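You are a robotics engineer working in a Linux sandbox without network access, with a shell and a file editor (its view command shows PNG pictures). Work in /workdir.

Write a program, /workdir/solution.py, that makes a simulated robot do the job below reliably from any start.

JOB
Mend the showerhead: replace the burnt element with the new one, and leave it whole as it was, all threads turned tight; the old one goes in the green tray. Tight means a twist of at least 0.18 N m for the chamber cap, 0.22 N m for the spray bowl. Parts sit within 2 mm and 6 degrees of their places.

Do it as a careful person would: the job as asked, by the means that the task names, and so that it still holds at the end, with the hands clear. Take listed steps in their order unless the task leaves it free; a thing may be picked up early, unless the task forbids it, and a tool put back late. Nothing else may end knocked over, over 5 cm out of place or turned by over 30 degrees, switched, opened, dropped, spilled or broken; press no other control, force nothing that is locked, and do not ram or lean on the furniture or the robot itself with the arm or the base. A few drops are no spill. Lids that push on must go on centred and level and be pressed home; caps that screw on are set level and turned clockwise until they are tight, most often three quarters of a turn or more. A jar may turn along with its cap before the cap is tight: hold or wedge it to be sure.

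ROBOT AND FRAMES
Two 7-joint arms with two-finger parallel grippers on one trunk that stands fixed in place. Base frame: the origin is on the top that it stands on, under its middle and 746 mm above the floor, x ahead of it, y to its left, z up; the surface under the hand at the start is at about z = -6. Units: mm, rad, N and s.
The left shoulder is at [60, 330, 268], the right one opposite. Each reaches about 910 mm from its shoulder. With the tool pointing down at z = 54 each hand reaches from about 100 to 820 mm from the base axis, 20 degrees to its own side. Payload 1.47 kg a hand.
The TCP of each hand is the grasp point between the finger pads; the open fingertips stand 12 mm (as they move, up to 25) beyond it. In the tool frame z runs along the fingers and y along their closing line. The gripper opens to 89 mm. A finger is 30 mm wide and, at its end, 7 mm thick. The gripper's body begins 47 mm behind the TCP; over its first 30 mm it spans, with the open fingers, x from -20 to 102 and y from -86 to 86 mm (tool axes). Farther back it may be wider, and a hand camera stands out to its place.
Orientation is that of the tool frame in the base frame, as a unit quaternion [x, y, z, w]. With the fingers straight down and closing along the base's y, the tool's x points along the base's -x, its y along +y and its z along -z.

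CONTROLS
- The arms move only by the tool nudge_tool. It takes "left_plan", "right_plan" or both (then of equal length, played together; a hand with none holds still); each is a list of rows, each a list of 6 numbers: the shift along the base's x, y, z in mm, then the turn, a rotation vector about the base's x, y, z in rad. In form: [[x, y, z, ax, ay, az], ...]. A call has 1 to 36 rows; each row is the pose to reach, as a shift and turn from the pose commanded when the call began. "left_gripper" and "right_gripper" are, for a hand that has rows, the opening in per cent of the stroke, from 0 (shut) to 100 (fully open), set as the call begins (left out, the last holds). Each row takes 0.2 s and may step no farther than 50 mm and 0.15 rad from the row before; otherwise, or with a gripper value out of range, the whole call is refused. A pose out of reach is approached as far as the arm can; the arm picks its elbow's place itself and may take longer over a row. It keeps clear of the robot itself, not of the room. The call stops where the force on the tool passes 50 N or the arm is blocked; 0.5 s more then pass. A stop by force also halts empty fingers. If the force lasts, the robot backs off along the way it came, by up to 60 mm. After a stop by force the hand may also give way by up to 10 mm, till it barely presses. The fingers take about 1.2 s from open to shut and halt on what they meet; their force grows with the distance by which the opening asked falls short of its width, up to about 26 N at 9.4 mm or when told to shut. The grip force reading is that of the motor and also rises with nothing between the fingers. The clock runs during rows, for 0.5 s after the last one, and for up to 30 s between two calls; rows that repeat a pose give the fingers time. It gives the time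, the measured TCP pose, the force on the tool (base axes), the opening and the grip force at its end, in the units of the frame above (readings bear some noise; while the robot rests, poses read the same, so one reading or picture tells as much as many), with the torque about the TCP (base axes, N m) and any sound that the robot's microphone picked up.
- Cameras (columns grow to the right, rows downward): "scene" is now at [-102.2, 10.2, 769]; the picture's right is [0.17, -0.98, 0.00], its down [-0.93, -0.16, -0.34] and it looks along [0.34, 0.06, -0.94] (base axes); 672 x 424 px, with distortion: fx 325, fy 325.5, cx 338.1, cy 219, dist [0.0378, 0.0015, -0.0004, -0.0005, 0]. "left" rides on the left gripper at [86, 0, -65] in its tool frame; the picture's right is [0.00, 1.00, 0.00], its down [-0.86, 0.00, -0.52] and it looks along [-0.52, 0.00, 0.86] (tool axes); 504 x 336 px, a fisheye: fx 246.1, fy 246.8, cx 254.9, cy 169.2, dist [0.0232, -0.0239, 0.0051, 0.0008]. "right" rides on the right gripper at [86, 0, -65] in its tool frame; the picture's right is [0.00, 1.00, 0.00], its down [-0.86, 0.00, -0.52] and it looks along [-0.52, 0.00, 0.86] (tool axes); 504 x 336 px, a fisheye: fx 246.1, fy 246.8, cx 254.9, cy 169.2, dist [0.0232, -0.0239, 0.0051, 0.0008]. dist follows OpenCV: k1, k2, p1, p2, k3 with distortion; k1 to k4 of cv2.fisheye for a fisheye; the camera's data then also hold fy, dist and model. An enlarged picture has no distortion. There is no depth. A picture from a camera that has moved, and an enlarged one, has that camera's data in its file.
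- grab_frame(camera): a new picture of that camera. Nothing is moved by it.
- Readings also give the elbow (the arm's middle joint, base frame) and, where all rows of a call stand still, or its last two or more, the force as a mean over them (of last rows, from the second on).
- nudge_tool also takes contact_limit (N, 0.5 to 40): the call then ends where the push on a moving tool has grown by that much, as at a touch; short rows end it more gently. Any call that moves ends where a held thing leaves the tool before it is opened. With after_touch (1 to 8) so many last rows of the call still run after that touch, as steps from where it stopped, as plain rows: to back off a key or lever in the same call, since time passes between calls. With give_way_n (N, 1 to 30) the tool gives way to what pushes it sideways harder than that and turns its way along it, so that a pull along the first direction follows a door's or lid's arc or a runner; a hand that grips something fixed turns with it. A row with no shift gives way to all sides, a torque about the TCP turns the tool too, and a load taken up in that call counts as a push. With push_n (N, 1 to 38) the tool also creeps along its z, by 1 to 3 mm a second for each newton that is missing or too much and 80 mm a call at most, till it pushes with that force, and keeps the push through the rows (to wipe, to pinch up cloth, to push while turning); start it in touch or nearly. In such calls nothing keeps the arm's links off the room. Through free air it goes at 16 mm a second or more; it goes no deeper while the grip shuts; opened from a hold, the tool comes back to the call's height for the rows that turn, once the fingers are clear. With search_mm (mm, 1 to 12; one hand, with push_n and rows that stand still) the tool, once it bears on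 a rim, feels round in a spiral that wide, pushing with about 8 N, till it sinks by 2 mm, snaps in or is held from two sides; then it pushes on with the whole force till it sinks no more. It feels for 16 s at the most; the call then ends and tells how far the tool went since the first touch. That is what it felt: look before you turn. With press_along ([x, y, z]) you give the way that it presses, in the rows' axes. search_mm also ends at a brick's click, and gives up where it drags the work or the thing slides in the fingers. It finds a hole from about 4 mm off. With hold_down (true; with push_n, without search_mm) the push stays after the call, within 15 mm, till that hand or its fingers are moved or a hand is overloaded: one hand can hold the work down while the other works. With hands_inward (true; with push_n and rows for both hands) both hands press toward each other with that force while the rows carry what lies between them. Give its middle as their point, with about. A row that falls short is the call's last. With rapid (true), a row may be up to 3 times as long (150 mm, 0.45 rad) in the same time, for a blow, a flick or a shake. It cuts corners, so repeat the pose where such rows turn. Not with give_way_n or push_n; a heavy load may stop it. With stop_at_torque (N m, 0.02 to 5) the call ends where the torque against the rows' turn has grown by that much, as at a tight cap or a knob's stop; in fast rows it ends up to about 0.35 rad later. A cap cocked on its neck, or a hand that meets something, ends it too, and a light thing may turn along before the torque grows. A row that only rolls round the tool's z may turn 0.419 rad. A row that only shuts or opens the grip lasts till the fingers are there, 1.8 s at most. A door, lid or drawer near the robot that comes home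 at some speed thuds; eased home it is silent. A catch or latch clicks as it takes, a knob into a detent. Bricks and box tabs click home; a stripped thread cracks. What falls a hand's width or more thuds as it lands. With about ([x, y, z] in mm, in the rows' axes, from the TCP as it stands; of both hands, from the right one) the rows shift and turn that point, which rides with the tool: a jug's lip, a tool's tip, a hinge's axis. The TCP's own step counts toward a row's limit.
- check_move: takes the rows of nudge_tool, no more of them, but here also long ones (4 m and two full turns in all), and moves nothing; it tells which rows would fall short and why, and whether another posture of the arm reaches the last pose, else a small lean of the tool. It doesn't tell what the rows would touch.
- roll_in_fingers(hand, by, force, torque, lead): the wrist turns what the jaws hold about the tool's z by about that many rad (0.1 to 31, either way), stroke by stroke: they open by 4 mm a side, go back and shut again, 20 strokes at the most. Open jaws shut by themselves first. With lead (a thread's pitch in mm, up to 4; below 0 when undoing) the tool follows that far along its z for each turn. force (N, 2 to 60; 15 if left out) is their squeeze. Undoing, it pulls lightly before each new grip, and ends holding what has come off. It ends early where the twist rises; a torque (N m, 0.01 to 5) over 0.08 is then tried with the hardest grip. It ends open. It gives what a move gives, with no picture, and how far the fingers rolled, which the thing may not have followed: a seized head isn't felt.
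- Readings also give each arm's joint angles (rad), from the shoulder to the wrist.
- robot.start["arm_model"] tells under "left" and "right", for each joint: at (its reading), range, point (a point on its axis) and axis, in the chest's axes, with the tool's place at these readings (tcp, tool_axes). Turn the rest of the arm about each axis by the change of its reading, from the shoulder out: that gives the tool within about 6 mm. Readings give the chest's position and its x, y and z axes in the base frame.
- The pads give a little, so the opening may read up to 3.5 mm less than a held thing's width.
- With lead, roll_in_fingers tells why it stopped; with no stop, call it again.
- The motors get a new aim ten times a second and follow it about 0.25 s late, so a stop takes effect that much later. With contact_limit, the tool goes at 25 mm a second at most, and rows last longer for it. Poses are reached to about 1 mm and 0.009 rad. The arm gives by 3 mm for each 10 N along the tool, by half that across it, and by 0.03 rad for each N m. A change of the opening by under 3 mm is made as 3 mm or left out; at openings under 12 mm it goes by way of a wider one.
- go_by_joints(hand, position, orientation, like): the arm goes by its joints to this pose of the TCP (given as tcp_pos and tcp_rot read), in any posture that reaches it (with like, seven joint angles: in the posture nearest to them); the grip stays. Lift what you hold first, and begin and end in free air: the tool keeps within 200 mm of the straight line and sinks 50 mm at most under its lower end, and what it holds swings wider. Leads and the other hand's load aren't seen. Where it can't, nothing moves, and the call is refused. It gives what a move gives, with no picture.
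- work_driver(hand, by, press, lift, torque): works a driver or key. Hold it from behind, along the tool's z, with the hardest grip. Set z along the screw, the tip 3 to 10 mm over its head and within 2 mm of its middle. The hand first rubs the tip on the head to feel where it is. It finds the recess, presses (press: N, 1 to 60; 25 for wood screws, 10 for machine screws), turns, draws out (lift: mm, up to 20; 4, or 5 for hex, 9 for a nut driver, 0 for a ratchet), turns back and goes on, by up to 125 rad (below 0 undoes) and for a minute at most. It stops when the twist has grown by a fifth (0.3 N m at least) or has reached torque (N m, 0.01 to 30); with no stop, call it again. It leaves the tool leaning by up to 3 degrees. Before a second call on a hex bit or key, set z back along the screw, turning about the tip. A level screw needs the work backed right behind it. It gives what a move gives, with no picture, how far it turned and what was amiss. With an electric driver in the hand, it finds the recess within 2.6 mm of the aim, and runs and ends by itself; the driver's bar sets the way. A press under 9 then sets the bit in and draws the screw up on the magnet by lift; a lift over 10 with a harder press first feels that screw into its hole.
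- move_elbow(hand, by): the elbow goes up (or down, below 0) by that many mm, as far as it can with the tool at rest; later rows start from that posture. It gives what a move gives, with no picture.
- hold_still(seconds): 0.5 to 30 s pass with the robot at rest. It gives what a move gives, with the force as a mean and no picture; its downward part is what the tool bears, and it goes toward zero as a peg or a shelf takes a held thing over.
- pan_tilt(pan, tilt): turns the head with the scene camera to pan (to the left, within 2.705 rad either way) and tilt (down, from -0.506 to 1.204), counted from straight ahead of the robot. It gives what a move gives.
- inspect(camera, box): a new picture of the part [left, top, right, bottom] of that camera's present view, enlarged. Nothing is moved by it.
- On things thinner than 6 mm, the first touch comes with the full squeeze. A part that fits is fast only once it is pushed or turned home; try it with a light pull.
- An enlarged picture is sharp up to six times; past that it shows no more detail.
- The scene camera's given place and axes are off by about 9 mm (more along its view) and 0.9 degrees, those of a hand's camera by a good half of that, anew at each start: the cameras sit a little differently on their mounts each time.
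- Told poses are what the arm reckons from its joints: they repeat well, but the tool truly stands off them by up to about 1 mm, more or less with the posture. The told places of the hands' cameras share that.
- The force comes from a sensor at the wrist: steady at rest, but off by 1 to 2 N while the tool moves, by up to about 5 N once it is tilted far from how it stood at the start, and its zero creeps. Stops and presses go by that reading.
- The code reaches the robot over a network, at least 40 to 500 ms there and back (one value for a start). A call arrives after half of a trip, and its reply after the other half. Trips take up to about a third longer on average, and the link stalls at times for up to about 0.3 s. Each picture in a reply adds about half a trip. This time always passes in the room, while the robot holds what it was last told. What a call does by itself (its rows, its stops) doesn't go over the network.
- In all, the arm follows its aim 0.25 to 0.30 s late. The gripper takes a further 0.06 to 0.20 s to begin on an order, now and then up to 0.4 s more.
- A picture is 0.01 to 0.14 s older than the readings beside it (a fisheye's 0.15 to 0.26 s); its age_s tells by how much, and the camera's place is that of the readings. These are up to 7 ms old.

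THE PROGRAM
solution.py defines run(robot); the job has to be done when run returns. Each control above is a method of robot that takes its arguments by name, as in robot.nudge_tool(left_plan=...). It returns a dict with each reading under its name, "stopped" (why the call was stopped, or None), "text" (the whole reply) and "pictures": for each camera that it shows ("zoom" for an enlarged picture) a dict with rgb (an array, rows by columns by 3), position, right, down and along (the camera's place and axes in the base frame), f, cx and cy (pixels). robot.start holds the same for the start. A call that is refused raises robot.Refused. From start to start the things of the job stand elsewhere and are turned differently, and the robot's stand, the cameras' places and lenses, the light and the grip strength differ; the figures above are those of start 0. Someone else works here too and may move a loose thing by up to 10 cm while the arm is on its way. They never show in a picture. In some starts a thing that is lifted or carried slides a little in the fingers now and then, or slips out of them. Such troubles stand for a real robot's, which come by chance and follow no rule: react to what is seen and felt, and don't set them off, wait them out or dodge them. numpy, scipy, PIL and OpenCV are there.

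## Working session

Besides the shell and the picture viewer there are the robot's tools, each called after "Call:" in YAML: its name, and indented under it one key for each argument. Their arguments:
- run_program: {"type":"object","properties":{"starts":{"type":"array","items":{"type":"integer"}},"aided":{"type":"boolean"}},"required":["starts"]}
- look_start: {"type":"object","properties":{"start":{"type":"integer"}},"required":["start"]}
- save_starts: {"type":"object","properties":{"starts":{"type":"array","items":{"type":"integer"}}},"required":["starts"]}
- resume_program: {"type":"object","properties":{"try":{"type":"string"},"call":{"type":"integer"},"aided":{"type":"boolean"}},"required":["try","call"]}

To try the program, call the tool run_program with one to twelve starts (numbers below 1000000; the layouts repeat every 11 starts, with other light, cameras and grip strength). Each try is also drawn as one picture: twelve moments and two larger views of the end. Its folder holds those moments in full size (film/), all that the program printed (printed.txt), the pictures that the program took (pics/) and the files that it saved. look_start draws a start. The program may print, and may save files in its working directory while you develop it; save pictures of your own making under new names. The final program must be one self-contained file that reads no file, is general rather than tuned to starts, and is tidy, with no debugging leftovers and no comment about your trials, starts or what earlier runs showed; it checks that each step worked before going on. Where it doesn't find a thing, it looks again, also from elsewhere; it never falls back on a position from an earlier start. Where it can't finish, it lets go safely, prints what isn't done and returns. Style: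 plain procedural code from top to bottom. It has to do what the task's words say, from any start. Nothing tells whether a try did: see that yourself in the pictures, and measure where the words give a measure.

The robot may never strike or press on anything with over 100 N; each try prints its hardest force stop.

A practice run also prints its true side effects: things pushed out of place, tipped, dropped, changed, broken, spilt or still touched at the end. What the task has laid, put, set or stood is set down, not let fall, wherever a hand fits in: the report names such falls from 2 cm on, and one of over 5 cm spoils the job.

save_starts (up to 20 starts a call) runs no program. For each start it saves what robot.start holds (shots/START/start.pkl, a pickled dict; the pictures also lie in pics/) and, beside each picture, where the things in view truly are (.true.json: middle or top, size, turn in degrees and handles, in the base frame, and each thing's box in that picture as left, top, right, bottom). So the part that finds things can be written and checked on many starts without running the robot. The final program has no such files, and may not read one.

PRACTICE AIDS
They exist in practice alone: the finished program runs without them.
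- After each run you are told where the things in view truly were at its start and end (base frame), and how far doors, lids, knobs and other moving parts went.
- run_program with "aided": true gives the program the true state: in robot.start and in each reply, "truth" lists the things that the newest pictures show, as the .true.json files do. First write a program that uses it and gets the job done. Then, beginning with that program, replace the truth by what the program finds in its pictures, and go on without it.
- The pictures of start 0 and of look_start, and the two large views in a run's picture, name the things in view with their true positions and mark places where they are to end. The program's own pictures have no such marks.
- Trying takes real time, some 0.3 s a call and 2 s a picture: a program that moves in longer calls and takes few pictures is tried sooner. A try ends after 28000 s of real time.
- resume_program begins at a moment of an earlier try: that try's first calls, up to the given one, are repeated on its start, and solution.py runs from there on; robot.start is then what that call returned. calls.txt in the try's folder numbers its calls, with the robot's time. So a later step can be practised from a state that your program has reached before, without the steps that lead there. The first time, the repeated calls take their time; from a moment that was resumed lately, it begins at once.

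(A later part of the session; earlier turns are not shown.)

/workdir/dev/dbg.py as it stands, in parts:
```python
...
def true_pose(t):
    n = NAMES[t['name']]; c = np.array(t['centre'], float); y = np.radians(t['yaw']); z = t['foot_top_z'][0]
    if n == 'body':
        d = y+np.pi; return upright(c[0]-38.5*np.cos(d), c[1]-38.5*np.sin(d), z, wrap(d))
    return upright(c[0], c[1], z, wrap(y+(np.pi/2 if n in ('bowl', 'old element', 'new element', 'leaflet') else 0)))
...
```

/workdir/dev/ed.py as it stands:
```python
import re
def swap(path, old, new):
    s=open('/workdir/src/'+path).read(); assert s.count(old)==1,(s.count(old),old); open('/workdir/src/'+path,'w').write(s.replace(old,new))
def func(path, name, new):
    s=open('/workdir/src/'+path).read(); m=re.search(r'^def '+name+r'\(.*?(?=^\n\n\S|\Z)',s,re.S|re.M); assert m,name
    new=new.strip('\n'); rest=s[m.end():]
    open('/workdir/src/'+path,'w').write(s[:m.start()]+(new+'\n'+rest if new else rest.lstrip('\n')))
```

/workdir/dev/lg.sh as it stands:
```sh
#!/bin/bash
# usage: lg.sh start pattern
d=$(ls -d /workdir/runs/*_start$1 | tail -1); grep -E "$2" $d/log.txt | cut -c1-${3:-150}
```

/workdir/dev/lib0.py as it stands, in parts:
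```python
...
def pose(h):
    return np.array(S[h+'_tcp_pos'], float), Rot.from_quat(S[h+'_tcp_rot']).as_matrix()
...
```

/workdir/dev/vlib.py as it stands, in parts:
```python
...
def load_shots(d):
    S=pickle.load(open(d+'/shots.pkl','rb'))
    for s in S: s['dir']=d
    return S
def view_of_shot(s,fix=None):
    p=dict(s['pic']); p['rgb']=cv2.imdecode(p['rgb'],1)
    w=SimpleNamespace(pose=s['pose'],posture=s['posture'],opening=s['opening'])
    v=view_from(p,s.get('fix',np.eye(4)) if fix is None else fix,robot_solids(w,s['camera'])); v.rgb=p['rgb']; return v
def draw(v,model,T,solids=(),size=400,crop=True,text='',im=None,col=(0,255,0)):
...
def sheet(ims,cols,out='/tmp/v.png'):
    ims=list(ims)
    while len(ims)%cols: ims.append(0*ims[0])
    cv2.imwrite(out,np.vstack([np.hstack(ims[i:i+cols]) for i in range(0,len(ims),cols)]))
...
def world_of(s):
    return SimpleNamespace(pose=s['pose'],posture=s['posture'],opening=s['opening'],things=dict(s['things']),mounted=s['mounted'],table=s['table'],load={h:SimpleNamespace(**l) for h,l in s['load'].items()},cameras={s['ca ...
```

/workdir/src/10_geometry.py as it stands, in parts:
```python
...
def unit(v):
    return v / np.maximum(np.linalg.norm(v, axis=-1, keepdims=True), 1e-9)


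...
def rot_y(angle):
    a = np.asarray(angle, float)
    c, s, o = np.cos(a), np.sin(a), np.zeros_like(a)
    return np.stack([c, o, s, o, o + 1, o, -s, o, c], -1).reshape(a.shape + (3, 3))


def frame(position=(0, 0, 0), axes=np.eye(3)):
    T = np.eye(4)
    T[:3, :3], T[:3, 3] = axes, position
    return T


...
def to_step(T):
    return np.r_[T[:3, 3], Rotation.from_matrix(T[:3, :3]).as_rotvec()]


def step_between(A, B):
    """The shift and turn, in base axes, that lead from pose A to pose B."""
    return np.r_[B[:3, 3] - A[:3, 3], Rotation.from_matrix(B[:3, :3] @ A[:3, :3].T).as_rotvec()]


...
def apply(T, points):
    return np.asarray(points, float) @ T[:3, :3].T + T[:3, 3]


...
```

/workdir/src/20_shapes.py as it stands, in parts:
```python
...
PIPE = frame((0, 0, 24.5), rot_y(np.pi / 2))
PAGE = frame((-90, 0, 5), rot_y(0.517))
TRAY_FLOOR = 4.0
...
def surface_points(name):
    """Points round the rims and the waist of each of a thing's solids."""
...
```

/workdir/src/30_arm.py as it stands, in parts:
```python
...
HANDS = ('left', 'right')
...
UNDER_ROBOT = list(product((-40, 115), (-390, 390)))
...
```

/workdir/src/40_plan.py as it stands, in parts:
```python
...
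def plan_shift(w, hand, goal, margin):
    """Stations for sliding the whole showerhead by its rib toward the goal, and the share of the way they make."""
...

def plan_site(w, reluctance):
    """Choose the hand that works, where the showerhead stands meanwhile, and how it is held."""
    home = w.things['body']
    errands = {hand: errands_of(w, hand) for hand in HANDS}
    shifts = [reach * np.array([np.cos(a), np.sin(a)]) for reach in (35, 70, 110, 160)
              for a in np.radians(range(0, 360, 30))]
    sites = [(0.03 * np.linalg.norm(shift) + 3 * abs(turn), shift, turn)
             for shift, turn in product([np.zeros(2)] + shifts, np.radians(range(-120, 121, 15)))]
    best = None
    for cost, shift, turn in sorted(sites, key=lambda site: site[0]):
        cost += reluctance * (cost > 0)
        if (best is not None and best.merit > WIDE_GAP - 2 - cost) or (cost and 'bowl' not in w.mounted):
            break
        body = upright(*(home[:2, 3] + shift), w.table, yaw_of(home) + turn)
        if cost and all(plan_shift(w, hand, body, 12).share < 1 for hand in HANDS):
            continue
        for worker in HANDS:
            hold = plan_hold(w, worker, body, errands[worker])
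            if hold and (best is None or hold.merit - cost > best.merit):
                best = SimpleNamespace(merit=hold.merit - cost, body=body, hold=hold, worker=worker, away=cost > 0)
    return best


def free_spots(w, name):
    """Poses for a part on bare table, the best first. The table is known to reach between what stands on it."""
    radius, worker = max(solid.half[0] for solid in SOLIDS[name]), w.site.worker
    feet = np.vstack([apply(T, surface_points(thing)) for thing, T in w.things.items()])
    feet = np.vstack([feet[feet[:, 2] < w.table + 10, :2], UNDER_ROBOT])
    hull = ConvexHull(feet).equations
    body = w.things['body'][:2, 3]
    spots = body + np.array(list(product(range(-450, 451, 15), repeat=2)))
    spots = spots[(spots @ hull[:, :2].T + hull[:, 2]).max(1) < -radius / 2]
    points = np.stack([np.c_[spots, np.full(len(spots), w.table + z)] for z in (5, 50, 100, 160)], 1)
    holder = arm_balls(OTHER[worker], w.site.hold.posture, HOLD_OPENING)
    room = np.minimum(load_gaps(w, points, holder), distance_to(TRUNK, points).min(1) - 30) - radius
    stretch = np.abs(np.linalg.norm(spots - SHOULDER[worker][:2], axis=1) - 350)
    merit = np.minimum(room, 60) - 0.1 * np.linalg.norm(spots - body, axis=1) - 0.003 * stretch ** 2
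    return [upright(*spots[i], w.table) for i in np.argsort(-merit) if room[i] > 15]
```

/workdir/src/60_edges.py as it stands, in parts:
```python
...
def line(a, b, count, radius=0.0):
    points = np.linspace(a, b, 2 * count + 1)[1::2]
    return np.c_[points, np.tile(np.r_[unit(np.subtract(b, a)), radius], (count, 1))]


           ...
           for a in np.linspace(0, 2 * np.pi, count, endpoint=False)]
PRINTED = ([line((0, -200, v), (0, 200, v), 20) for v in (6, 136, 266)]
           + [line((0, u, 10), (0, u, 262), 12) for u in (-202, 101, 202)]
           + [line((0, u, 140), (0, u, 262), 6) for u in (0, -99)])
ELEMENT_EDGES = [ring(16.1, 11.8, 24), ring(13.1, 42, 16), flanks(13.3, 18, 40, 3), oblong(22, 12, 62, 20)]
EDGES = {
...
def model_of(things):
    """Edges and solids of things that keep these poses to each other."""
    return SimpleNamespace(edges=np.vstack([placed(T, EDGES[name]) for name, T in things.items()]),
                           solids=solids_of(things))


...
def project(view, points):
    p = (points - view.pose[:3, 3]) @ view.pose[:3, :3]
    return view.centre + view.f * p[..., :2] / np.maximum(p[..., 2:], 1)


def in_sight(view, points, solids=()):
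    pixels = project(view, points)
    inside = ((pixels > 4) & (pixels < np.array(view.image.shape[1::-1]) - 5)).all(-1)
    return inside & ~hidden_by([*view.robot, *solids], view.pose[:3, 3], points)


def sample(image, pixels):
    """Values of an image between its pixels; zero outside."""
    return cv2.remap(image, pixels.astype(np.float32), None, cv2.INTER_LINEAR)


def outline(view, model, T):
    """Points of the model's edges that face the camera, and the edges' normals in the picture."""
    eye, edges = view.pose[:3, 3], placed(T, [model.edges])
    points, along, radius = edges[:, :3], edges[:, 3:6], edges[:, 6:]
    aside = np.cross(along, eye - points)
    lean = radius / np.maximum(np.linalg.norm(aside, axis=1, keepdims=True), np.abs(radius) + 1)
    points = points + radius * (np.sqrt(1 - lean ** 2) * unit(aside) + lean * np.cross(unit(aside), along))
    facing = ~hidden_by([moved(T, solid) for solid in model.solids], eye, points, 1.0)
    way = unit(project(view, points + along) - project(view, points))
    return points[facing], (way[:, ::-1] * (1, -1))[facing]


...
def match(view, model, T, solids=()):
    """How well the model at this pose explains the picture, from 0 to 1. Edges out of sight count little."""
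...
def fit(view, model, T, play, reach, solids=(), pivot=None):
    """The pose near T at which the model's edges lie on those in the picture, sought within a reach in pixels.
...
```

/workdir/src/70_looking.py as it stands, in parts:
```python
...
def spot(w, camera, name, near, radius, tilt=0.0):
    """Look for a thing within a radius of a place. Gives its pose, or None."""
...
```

View /tmp/v.png

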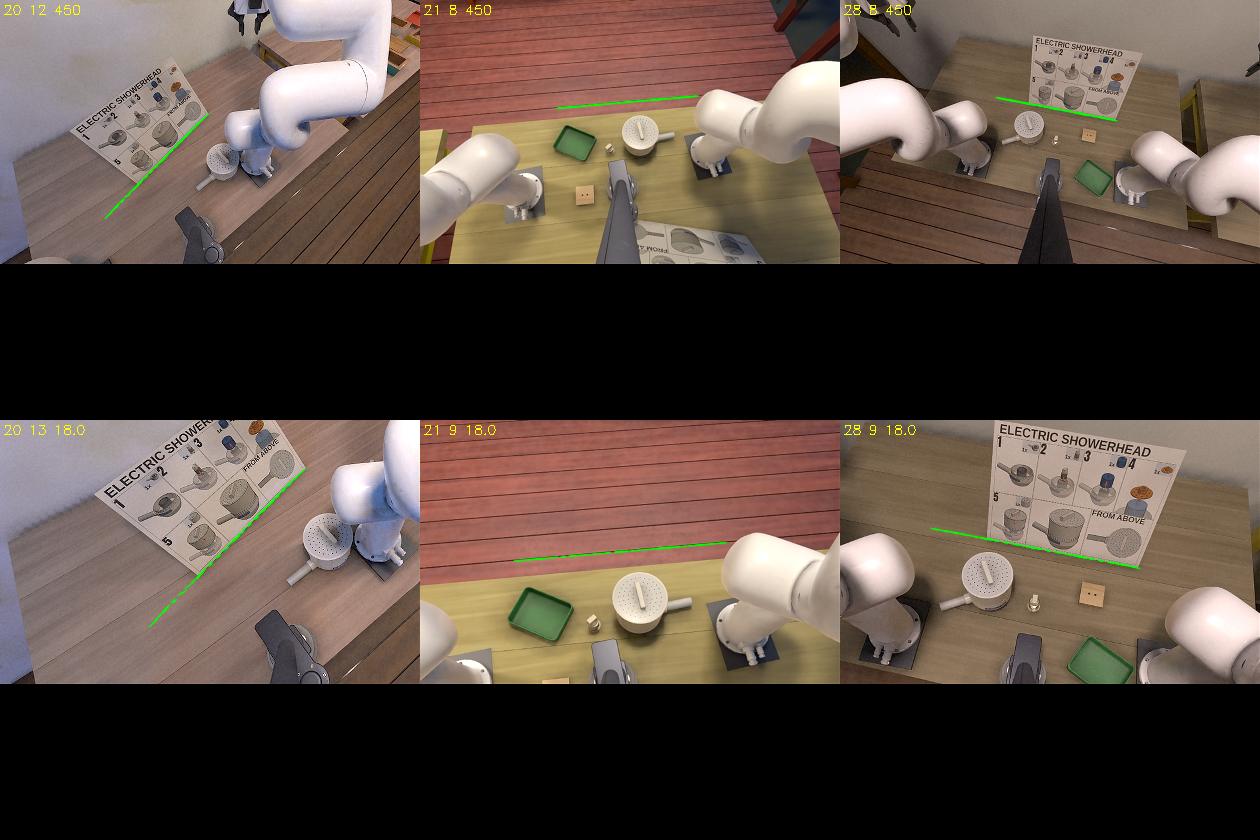

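```bash
cd /workdir && cat > /tmp/e.py <<'EOF'
exec(open('/workdir/dev/ed.py').read())
swap('60_edges.py', '''    """Points of the model's edges that face the camera, and the edges' normals in the picture."""''', '''    """Points of the model's edges that face the camera, and their normals in the picture; none if seen edge on."""''')
swap('60_edges.py', """    way = unit(project(view, points + along) - project(view, points))
""", """    pixels = project(view, points)
    narrow, wide = np.linalg.eigvalsh(np.cov(pixels.T))
    facing &= narrow > 0.04 * wide
    way = unit(project(view, points + along) - pixels)
""")
EOF
python3 /tmp/e.py
cat > dev/v9.py <<'EOF'
exec(open('/workdir/dev/vlib.py').read())
ims=[]; m=model_of({'leaflet':np.eye(4)})
for d in sys.argv[1:]:
    S=load_shots(d)
    s=[s for s in S if s['tag']=='spot leaflet'][0]
    v=view_of_shot(s); w=world_of(s); zoom=lambda *a: v
    print(d[-2:]); t=time.time()
    T=spot(w,'scene','leaflet',s['near'],s['radius'])
    tr=S[-1]['truth'].get('leaflet')
    if T is not None and tr: print('      ERR',step_between(true_pose(tr),T), round(time.time()-t))
    ims.append(draw(v,m,T if T is not None else true_pose(tr),size=320,text=f"{d[-2:]} {T is not None}"))
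sheet(ims,4)
EOF
python3 dev/v9.py runs/026_* runs/027_* | cut -c1-110 | sed 's/  0    0.0//'
```

```text
11
 spot scene leaflet (400, 0) 450 [0.44 0.38 0.36 0.31]
 best fit leaflet [0.47 0.34 0.09 0.06]
13
 spot scene leaflet (400, 0) 450 [0.73 0.73 0.48 0.32]
 best fit leaflet [0.73 0.54 0.53 0.52]
      ERR [-16.07 -19.81  18.82   0.     0.     0.01] 2
15
 spot scene leaflet (400, 0) 450 [0.72 0.72 0.61 0.58]
 best fit leaflet [0.73 0.72 0.15 0.07]
      ERR [-18.19  -4.86  20.48   0.     0.    -0.  ] 2
19
 spot scene leaflet (400, 0) 450 [0.52 0.35 0.33 0.32]
 best fit leaflet [0.68 0.44 0.08 0.04]
      ERR [-26.79  -4.83  28.84   0.     0.     0.01] 2
20
 spot scene leaflet (400, 0) 450 [0.61 0.37 0.36 0.29]
 best fit leaflet [0.65 0.52 0.31 0.3 ]
      ERR [-30.46 -24.09  16.71   0.     0.     0.03] 2
21
 spot scene leaflet (400, 0) 450 [0.49 0.47 0.45 0.43]
 best fit leaflet [0.53 0.5  0.49 0.47]
 best fit leaflet [ 0.45  0.21  0.   -0.02]
 best fit leaflet [0.45 0.28 0.   0.  ]
23
 spot scene leaflet (400, 0) 450 [0.6  0.44 0.39 0.28]
 best fit leaflet [0.64 0.2  0.13 0.12]
      ERR [-22.26  12.36  25.44   0.     0.    -0.03] 2
25
 spot scene leaflet (400, 0) 450 [0.66 0.36 0.33 0.31]
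 best fit leaflet [0.67 0.56 0.35 0.3 ]
      ERR [-33.29  -3.43  13.9    0.     0.    -0.01] 2
27
 spot scene leaflet (400, 0) 450 [0.48 0.39 0.3  0.3 ]
 best fit leaflet [0.57 0.3  0.08 0.07]
28
 spot scene leaflet (400, 0) 450 [0.67 0.66 0.46 0.43]
 best fit leaflet [0.66 0.66 0.66 0.65]
      ERR [-28.37  10.9    7.84   0.     0.     0.01] 2
29
 spot scene leaflet (400, 0) 450 [0.6  0.49 0.26 0.25]
 best fit leaflet [0.63 0.58 0.06 0.  ]
      ERR [-29.28  -7.36  19.33   0.     0.    -0.  ] 2
```

View /tmp/v.png

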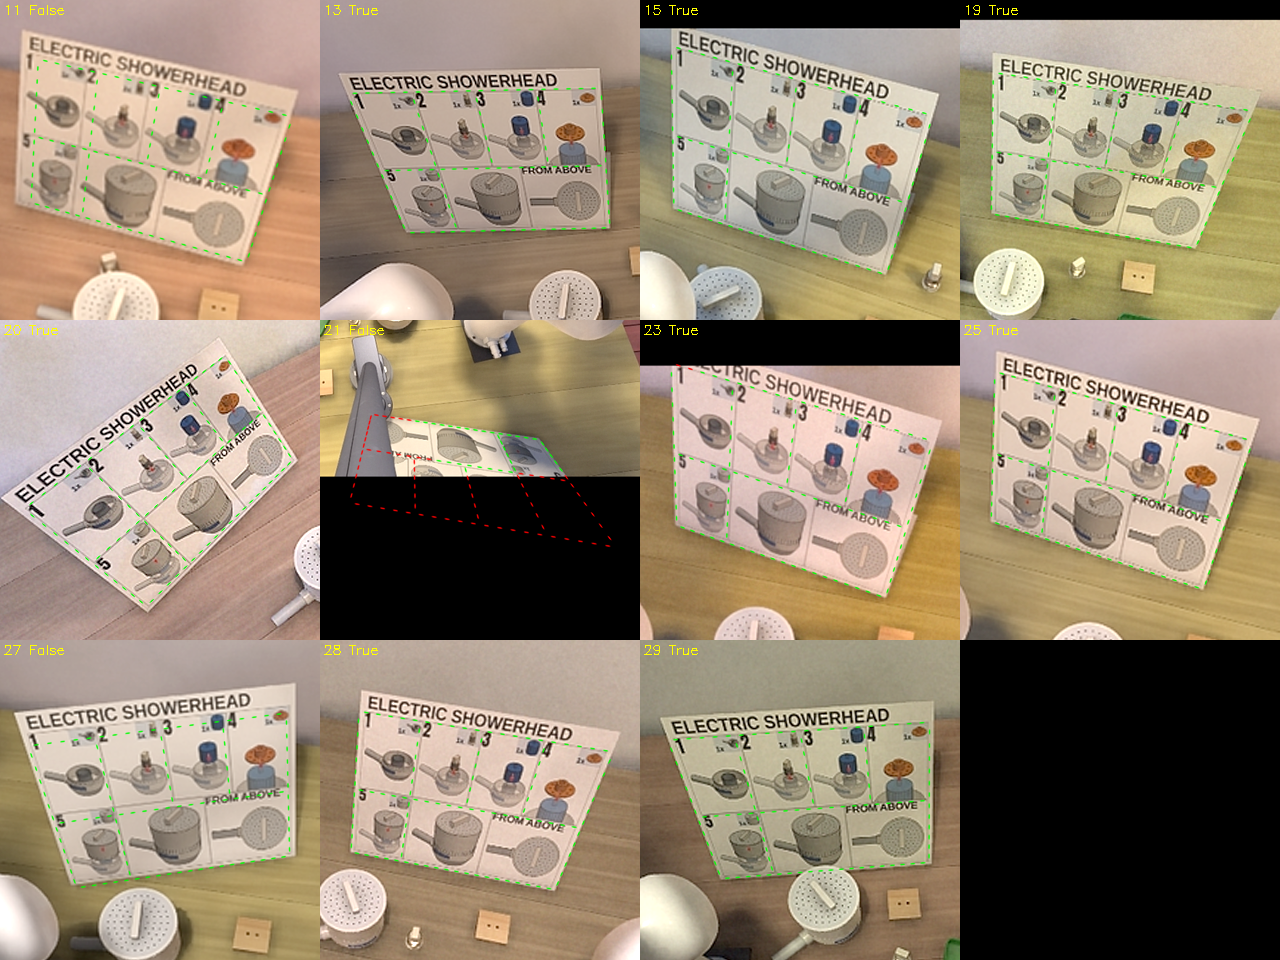

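```bash
cd /workdir && cat > dev/v10.py <<'EOF'
exec(open('/workdir/dev/vlib.py').read())
m=model_of({'leaflet':np.eye(4)}); acc=[]; E=[]
for d in sys.argv[1:]:
    S=load_shots(d)
    tr=S[-1]['truth'].get('leaflet')
    for s in [s for s in S if s['tag']=='spot leaflet' and s['doubt']<5][-1:]:
        v=view_of_shot(s); T0=true_pose(tr); eye=v.pose[:3,3]; mid=apply(T0,(0,0,130))
        c=[frame((eye-mid)*k+[a,b,0])@T0 for k in (0.02,0.04) for a in (-6,0,6) for b in (-6,0,6)]
        P=[fit(v,m,T,np.array([30,30,30,0.01,0.03,.1]),8) for T in c]; sc=[match(v,m,T) for T in P]; T=P[np.argmax(sc)]
        if max(sc)<0.7: continue
        pm=apply(T@PAGE,(0,0,150)); p0=apply(T0@PAGE,(0,0,150)); k=np.linalg.norm(p0-eye)/np.linalg.norm(pm-eye)
        print(d[-2:],round(max(sc),2),round(k,3),apply(np.linalg.inv(T0),eye+(pm-eye)*1.035),to_step(np.linalg.inv(T0)@T)[3:])
        u,vv=np.meshgrid(np.arange(240,-240,-0.5),np.arange(330,-30,-0.5)); pts=np.stack([0*u,u,vv],-1)
        acc.append(sample(v.rgb.astype(np.float32),project(v,apply(T@PAGE,pts.reshape(-1,3))).reshape(*u.shape,2)))
im=np.mean(acc,0)[...,::-1].astype(np.uint8).copy()
for u in range(-240,241,20): cv2.line(im,(2*(240-u),0),(2*(240-u),10),(0,0,255)); cv2.putText(im,str(u),(2*(240-u)-10,22),0,0.3,(0,0,255))
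for v in range(-20,330,20): cv2.line(im,(0,2*(330-v)),(10,2*(330-v)),(0,0,255)); cv2.putText(im,str(v),(12,2*(330-v)+3),0,0.3,(0,0,255))
cv2.imwrite('/tmp/v.png',im)
g=np.mean(acc,0).mean(2)
from scipy.signal import find_peaks
for nm,p,ax in (('u top',g[140:380].mean(0),np.arange(240,-240,-0.5)),('u low',g[420:640].mean(0),np.arange(240,-240,-0.5)),('v',g[:,100:860].mean(1),np.arange(330,-30,-0.5))):
    dp=np.gradient(p); i,_=find_peaks(np.abs(dp),height=1.5); print(nm,[(float(ax[j]),round(float(dp[j]),1)) for j in i])
print(tr)
EOF
python3 dev/v10.py runs/026_* runs/027_*
```

```text
11 0.82 1.041 [-23.27   1.45 136.29] [0.01 0.01 0.01]
13 0.85 1.04 [-22.27   0.84 135.81] [-0.    0.    0.01]
15 0.84 1.04 [-22.21  -2.54 134.78] [0.01 0.01 0.  ]
19 0.77 1.044 [-21.49   3.5  139.82] [-0.   -0.    0.01]
23 0.8 1.04 [-22.55  -3.71 134.1 ] [ 0.02  0.01 -0.02]
25 0.83 1.038 [-21.99  -1.19 133.47] [ 0.    0.02 -0.  ]
27 0.8 1.041 [-21.93  -2.38 136.37] [ 0.01  0.   -0.01]
29 0.76 1.04 [-22.09  -2.52 135.65] [ 0.01  0.01 -0.01]
u top [(202.5, 18.0), (200.5, -1.7), (194.5, -8.5), (192.5, 9.5), (190.0, -6.5), (185.5, 4.8), (156.5, -2.2), (142.0, -2.5), (132.5, 2.1), (119.0, 2.2), (105.0, 2.1), (102.0, 3.1), (101.0, 3.1), (98.5, -11.5), (96.5, 9.2), (94.0, -2.6), (84.0, 3.0), (45.5, -1.7), (40.5, -4.6), (35.5, 2.1), (27.0, 3.8), (20.0, -2.6), (10.5, 2.3), (5.0, 1.8), (1.5, -11.5), (-0.5, 9.5), (-2.5, -1.8), (-8.0, -2.9), (-12.5, 4.2), (-49.0, -6.0), (-52.0, -1.9), (-61.5, 2.7), (-64.5, -1.6), (-72.0, -3.3), (-77.0, 6.1), (-91.5, 5.5), (-95.5, -11.5), (-97.5, 11.0), (-99.5, -3.1), (-103.0, 1.9), (-105.0, -3.6), (-109.5, 4.4), (-121.5, -5.8), (-168.0, 4.4), (-190.5, 1.6), (-192.0, -8.9), (-194.0, 9.2), (-202.0, -23.0), (-204.0, 2.4)]
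u low [(202.0, 14.6), (194.0, -7.1), (192.5, 5.6), (160.0, -5.3), (132.0, 1.7), (105.5, 5.3), (100.5, 1.8), (98.5, -10.6), (96.0, 9.2), (87.0, -1.6), (48.0, -2.9), (45.5, -5.2), (-32.5, -2.5), (-35.0, 6.2), (-46.5, -8.4), (-49.5, 8.9), (-54.5, -2.6), (-100.5, 1.5), (-108.0, -1.7), (-142.5, 3.1), (-149.0, -4.2), (-151.0, 2.7), (-184.0, 1.6), (-187.0, 3.1), (-192.0, -7.2), (-194.0, 7.6), (-200.0, 2.1), (-202.0, -20.1)]
v [(295.0, 12.3), (290.0, 2.3), (288.0, -17.9), (285.5, 8.4), (281.0, -6.5), (278.0, 6.2), (273.5, -7.1), (270.5, 16.8), (268.5, -1.6), (265.5, -14.9), (264.0, 9.2), (262.5, -2.8), (245.0, 2.4), (241.5, 5.1), (212.0, -2.1), (207.5, -1.6), (182.5, 2.1), (140.0, -6.8), (138.0, 6.2), (136.0, -3.5), (134.0, 2.4), (131.0, -2.2), (126.5, -2.1), (124.0, 4.5), (75.0, -3.1), (59.0, 2.7), (13.5, -6.4), (11.5, 5.7), (6.0, -13.7), (3.0, 2.3)]
{'name': 'showerhead leaflet', 'centre': [388.0, 128.0, 123.0], 'size': [420.0, 193.0, 265.0], 'yaw': -88.0, 'tilt': 0, 'foot_top_z': [-9.0, 256.0]}
```

View /tmp/v.png

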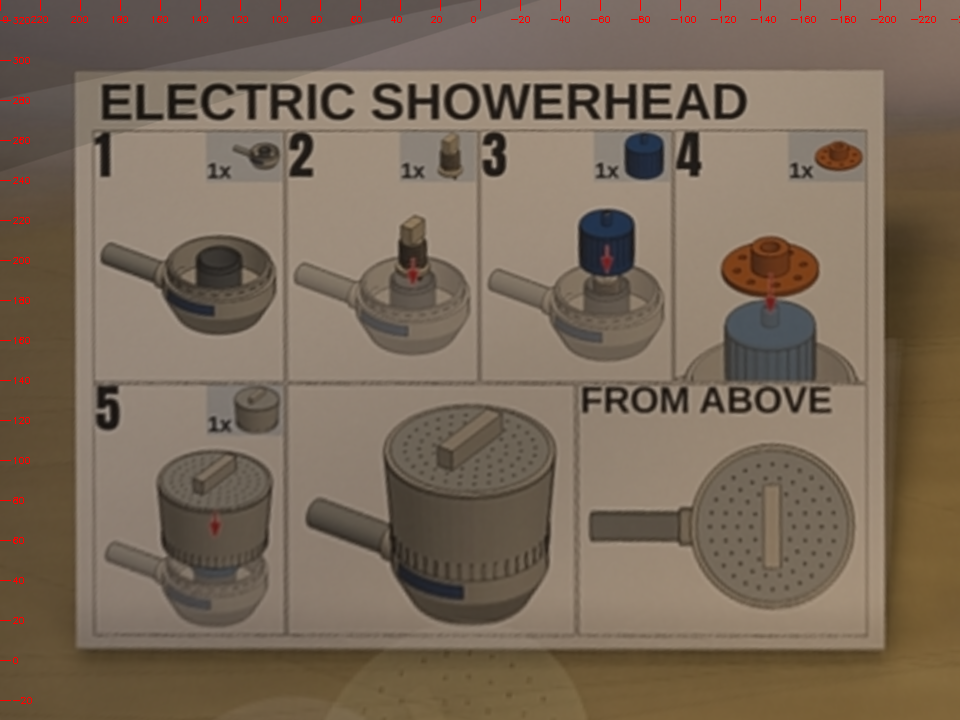

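```bash
cd /workdir && cat > /tmp/e.py <<'EOF'
exec(open('/workdir/dev/ed.py').read())
swap('20_shapes.py', "PAGE = frame((-90, 0, 5), rot_y(0.517))", "PAGE = frame((-95, 0, 3), rot_y(0.524))")
swap('60_edges.py', """PRINTED = ([line((0, -200, v), (0, 200, v), 20) for v in (6, 136, 266)]
           + [line((0, u, 10), (0, u, 262), 12) for u in (-202, 101, 202)]
           + [line((0, u, 140), (0, u, 262), 6) for u in (0, -99)])
""", """PRINTED = ([line((0, -200, v), (0, 200, v), 14) for v in (0, 138, 300)]
           + [line((0, u, 10), (0, u, 290), 16) for u in (-210, 210)]
           + [line((0, u, 140), (0, u, 265), 4) for u in (101, 0, -101)]
           + [line((0, u, 10), (0, u, 135), 4) for u in (101, -50)])
""")
swap('40_plan.py', '''def plan_site(w, reluctance):''', '''def inside_table(w, spots):
    """How far the spots lie within the part of the table that is known: that between what stands on it."""
    feet = np.vstack([apply(T, surface_points(thing)) for thing, T in w.things.items()])
    hull = ConvexHull(np.vstack([feet[feet[:, 2] < w.table + 10, :2], UNDER_ROBOT])).equations
    return -(spots @ hull[:, :2].T + hull[:, 2]).max(-1)


def plan_site(w, reluctance):''')
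swap('40_plan.py', """        if cost and all(plan_shift(w, hand, body, 12).share < 1 for hand in HANDS):
""", """        if cost and (inside_table(w, body[:2, 3]) < 15
                     or all(plan_shift(w, hand, body, 12).share < 1 for hand in HANDS)):
""")
swap('40_plan.py', '''    """Poses for a part on bare table, the best first. The table is known to reach between what stands on it."""''', '''    """Poses for a part on bare table, the best first."""''')
swap('40_plan.py', """    feet = np.vstack([apply(T, surface_points(thing)) for thing, T in w.things.items()])
    feet = np.vstack([feet[feet[:, 2] < w.table + 10, :2], UNDER_ROBOT])
    hull = ConvexHull(feet).equations
""", "")
swap('40_plan.py', "spots[(spots @ hull[:, :2].T + hull[:, 2]).max(1) < -radius / 2]", "spots[inside_table(w, spots) > radius / 2]")
EOF
python3 /tmp/e.py; python3 dev/v9.py runs/026_* runs/027_* | cut -c1-110 | sed 's/  0    0.0//;s/spot scene leaflet (400, 0) 450//' | paste -sd' ' | sed 's/\] [0-9] /]\n/g'; dev/lg.sh 27 '.' 170 | grep -v settle | awk '$1>=246 && $1<=292' | cut -c1-4,11-
```

```text
11   [0.78 0.55 0.53 0.47]  best fit leaflet [0.78 0.46 0.11 0.1 ]       ERR [-6.92 14.78 20.91  0.    0.   -0.  ]
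13   [0.82 0.81 0.65 0.65]  best fit leaflet [0.82 0.73 0.19 0.08]       ERR [  7.5  -12.85  -1.42   0.     0.     0.01]
15   [0.81 0.8  0.67 0.58]  best fit leaflet [0.81 0.8  0.8  0.77]       ERR [ 6.81  3.13 -0.44  0.    0.   -0.01]
19   [0.71 0.44 0.41 0.32]  best fit leaflet [0.71 0.44 0.1  0.06]       ERR [-4.79 -3.78  8.1   0.    0.    0.01]
20   [0.71 0.34 0.31 0.3 ]  best fit leaflet [0.77 0.4  0.1  0.07]       ERR [-29.18 -24.77  17.15   0.     0.     0.03]
21   [0.22 0.21 0.16 0.13] 23   [0.75 0.67 0.42 0.  ]  best fit leaflet [0.74 0.29 0.13 0.08]       ERR [-3.62 13.64 14.01  0.    0.   -0.04]
25   [0.81 0.58 0.43 0.41]  best fit leaflet [0.81 0.52 0.12 0.05]       ERR [-10.19   0.62  -5.83   0.     0.    -0.01]
27   [0.82 0.56 0.36 0.31]  best fit leaflet [0.82 0.61 0.4  0.35]       ERR [ 4.96 -2.37 17.21  0.    0.   -0.03]
28   [0.78 0.78 0.37 0.36]  best fit leaflet [ 0.78  0.78  0.06 -0.01]       ERR [ -4.55   9.71 -13.09   0.     0.     0.  ]
29   [0.78 0.66 0.54 0.35]  best fit leaflet [0.78 0.78 0.13 0.05]       ERR [-14.82  -6.94   8.26   0.     0.    -0.01] 2
248  best fit body [0.86 0.46 0.35 0.29]
248  SEEN body [0.33 0.21 0.79] err [ 0.64  0.71 -1.14] 0.8 tilt 0
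249  best fit new element [0.83 0.55 0.39 0.38]
249  SEAT new element [-0.79  1.28  1.39] 0.41
252  travel right 4 149.4 [143.98  59.52  94.07  -0.96   0.  ] True
253  best fit cap [0.84 0.48 0.09 0.09]
253  SEEN cap [-1.4   0.8   0.47] err [-1.43  0.32 -1.46] 89.4 tilt 0
262  travel right 4 136.9 [174.4  163.84 136.9    2.22   0.  ] True
263  best fit cap [0.22 0.21 0.2  0.18]
263  HELD cap true [ 4.72 -1.04 13.32] 21
264  best fit body [0.59 0.47 0.37 0.36]
264  SEEN body [-9.86  8.49  0.63] err [-1.87  3.2  10.7 ] 2.8 tilt 9
265  travel right 4 137.6 [164.47 172.47 136.9    2.2    0.  ] True
266  best fit cap [0.21 0.2  0.02]
266  HELD cap true [ 8.89 -0.33  9.46] 55
267  best fit body [0.41 0.36 0.26 0.11]
267  SEEN body [-13.87   5.7    0.19] err [ 2.28  5.62 28.26] 8.8 tilt 28
268       > nudge_tool stopped in row 3 (left hand): the force on the tool passed its limit at 50 N (the readings are from after the stop); the commanded pose is no
268  travel right 4 137.8 [150.54 178.32 136.9    2.17   0.  ] False
269  travel right 5 139.0 [150.07 178.76 136.9    0.21   0.  ] True
270  best fit cap [0.13 0.11 0.04]
270  HELD cap true [ 9.23 -0.33  8.1 ] 61
271  best fit body [0.71 0.36 0.3  0.22]
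271  SEEN body [-18.56  18.29   0.81] err [ 0.05 -0.28 -1.13] 10.7 tilt 0
272  travel right 4 141.4 [131.83 197.31 136.91  -0.62   0.  ] True
273  best fit cap [0.16 0.15 0.07]
273  HELD cap true [ 8.72 -0.41  8.4 ] 62
274  best fit body [0.69 0.33 0.28 0.28]
274  SEEN body [-4.49  1.9   0.64] err [-0.44 -0.39 -1.29] 10.8 tilt 0
278       > nudge_tool stopped in row 3 (right hand): touch
278  touch cap 48.3 [1.1 0.4 0.7]
279       > nudge_tool the right tool went since the first touch: [-4.9, 2.0, -9.1] | stopped in row 5 (right hand): it sank and bears again, or is held from two si
279  searched cap 37.9 [0.9 0.3 0.6]
280  do up 2.07 [2.4 0.9 2. ] 0.03 [122.9 202.1 112.9]
283       > nudge_tool right hand out of reach, approached as far as the arm can: row 6 (row 6: the arm would meet the other arm; short by 0.0 mm and 0.157 rad)
284       > nudge_tool right hand out of reach, approached as far as the arm can: row 1 (row 1: the arm would meet the other arm; short by 0.0 mm and 0.052 rad)
285       > nudge_tool right hand out of reach, approached as far as the arm can: row 1 (row 1: the arm would meet the other arm; short by 0.0 mm and 0.052 rad)
286       > nudge_tool right hand out of reach, approached as far as the arm can: row 1 (row 1: the arm would meet the other arm; short by 0.0 mm and 0.052 rad)
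290       > nudge_tool right hand out of reach, approached as far as the arm can: row 3 (row 3: the arm would meet the other arm; short by 10.0 mm and 0.0 rad)
291       > nudge_tool right hand out of reach, approached as far as the arm can: row 1 (row 1: the arm would meet the other arm; short by 17.0 mm and 0.0 rad)
291  travel right 4 400.0 [ 310. -500.  400.    0.    0.] False
```

```bash
cd /workdir && dev/lg.sh 29 'site|hold|shifted' 200; dev/lg.sh 29 '.' 210 | grep -v settle | awk '$1>=196 && $1<=211' | cut -c1-4,11- | head -24
```

```text
 72  118.0 site right [30.31 17.5   0.    0.    0.   -0.52] 25.11
 83  141.6 shifted 10 [ 0.2  0.1 -1.2] 0.0
 89  151.6 site right [0. 0. 0. 0. 0. 0.] 26.2
 96  161.8 hold 20.7 [-0.5  0.  -0.7] [ 0.09 -0.13  0.02  2.96 -0.68  0.95 -1.16] [ 0.13 -0.13 -0.02  2.96 -0.69  0.95 -1.15]
204  undo 3.14 None [-0.2 -0.2  0.2] 0.0 [217.5 129.6  89.2]
205  pull True 0.7 4.8
208       > nudge_tool right hand out of reach, approached as far as the arm can: row 22 (row 22: the arm would meet the other arm; short by 5.0 mm and 0.0 rad)
209       > nudge_tool right hand out of reach, approached as far as the arm can: row 4 (row 4: the arm would meet the other arm; short by 15.0 mm and 0.0 rad)
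209  travel right 4 424.6 [ 82.3  144.52  98.66   0.05   0.  ] False
209  set down False 334.74 [-0.3 -0.1 -0.6]
209  set down False 334.74 [-0.3 -0.1 -0.6]
209  set down False 334.74 [-0.3 -0.1 -0.6]
209  set down False 334.74 [-0.3 -0.1 -0.6]
209  set down False 334.74 [-0.3 -0.1 -0.6]
209  set down False 334.74 [-0.3 -0.1 -0.6]
209  set down False 334.74 [-0.3 -0.1 -0.6]
209  set down False 334.74 [-0.3 -0.1 -0.6]
209  set down False 334.74 [-0.3 -0.1 -0.6]
209  set down False 334.74 [-0.3 -0.1 -0.6]
209  set down False 334.74 [-0.3 -0.1 -0.6]
209  set down False 334.74 [-0.3 -0.1 -0.6]
209  set down False 334.74 [-0.3 -0.1 -0.6]
209  set down False 334.74 [-0.3 -0.1 -0.6]
209  set down False 334.74 [-0.3 -0.1 -0.6]
209  set down False 334.74 [-0.3 -0.1 -0.6]
209  set down False 334.74 [-0.3 -0.1 -0.6]
209  set down False 334.74 [-0.3 -0.1 -0.6]
210  body [212.0, 167.0, 22.0] -81.0 0 [-10.0, 53.0]
```

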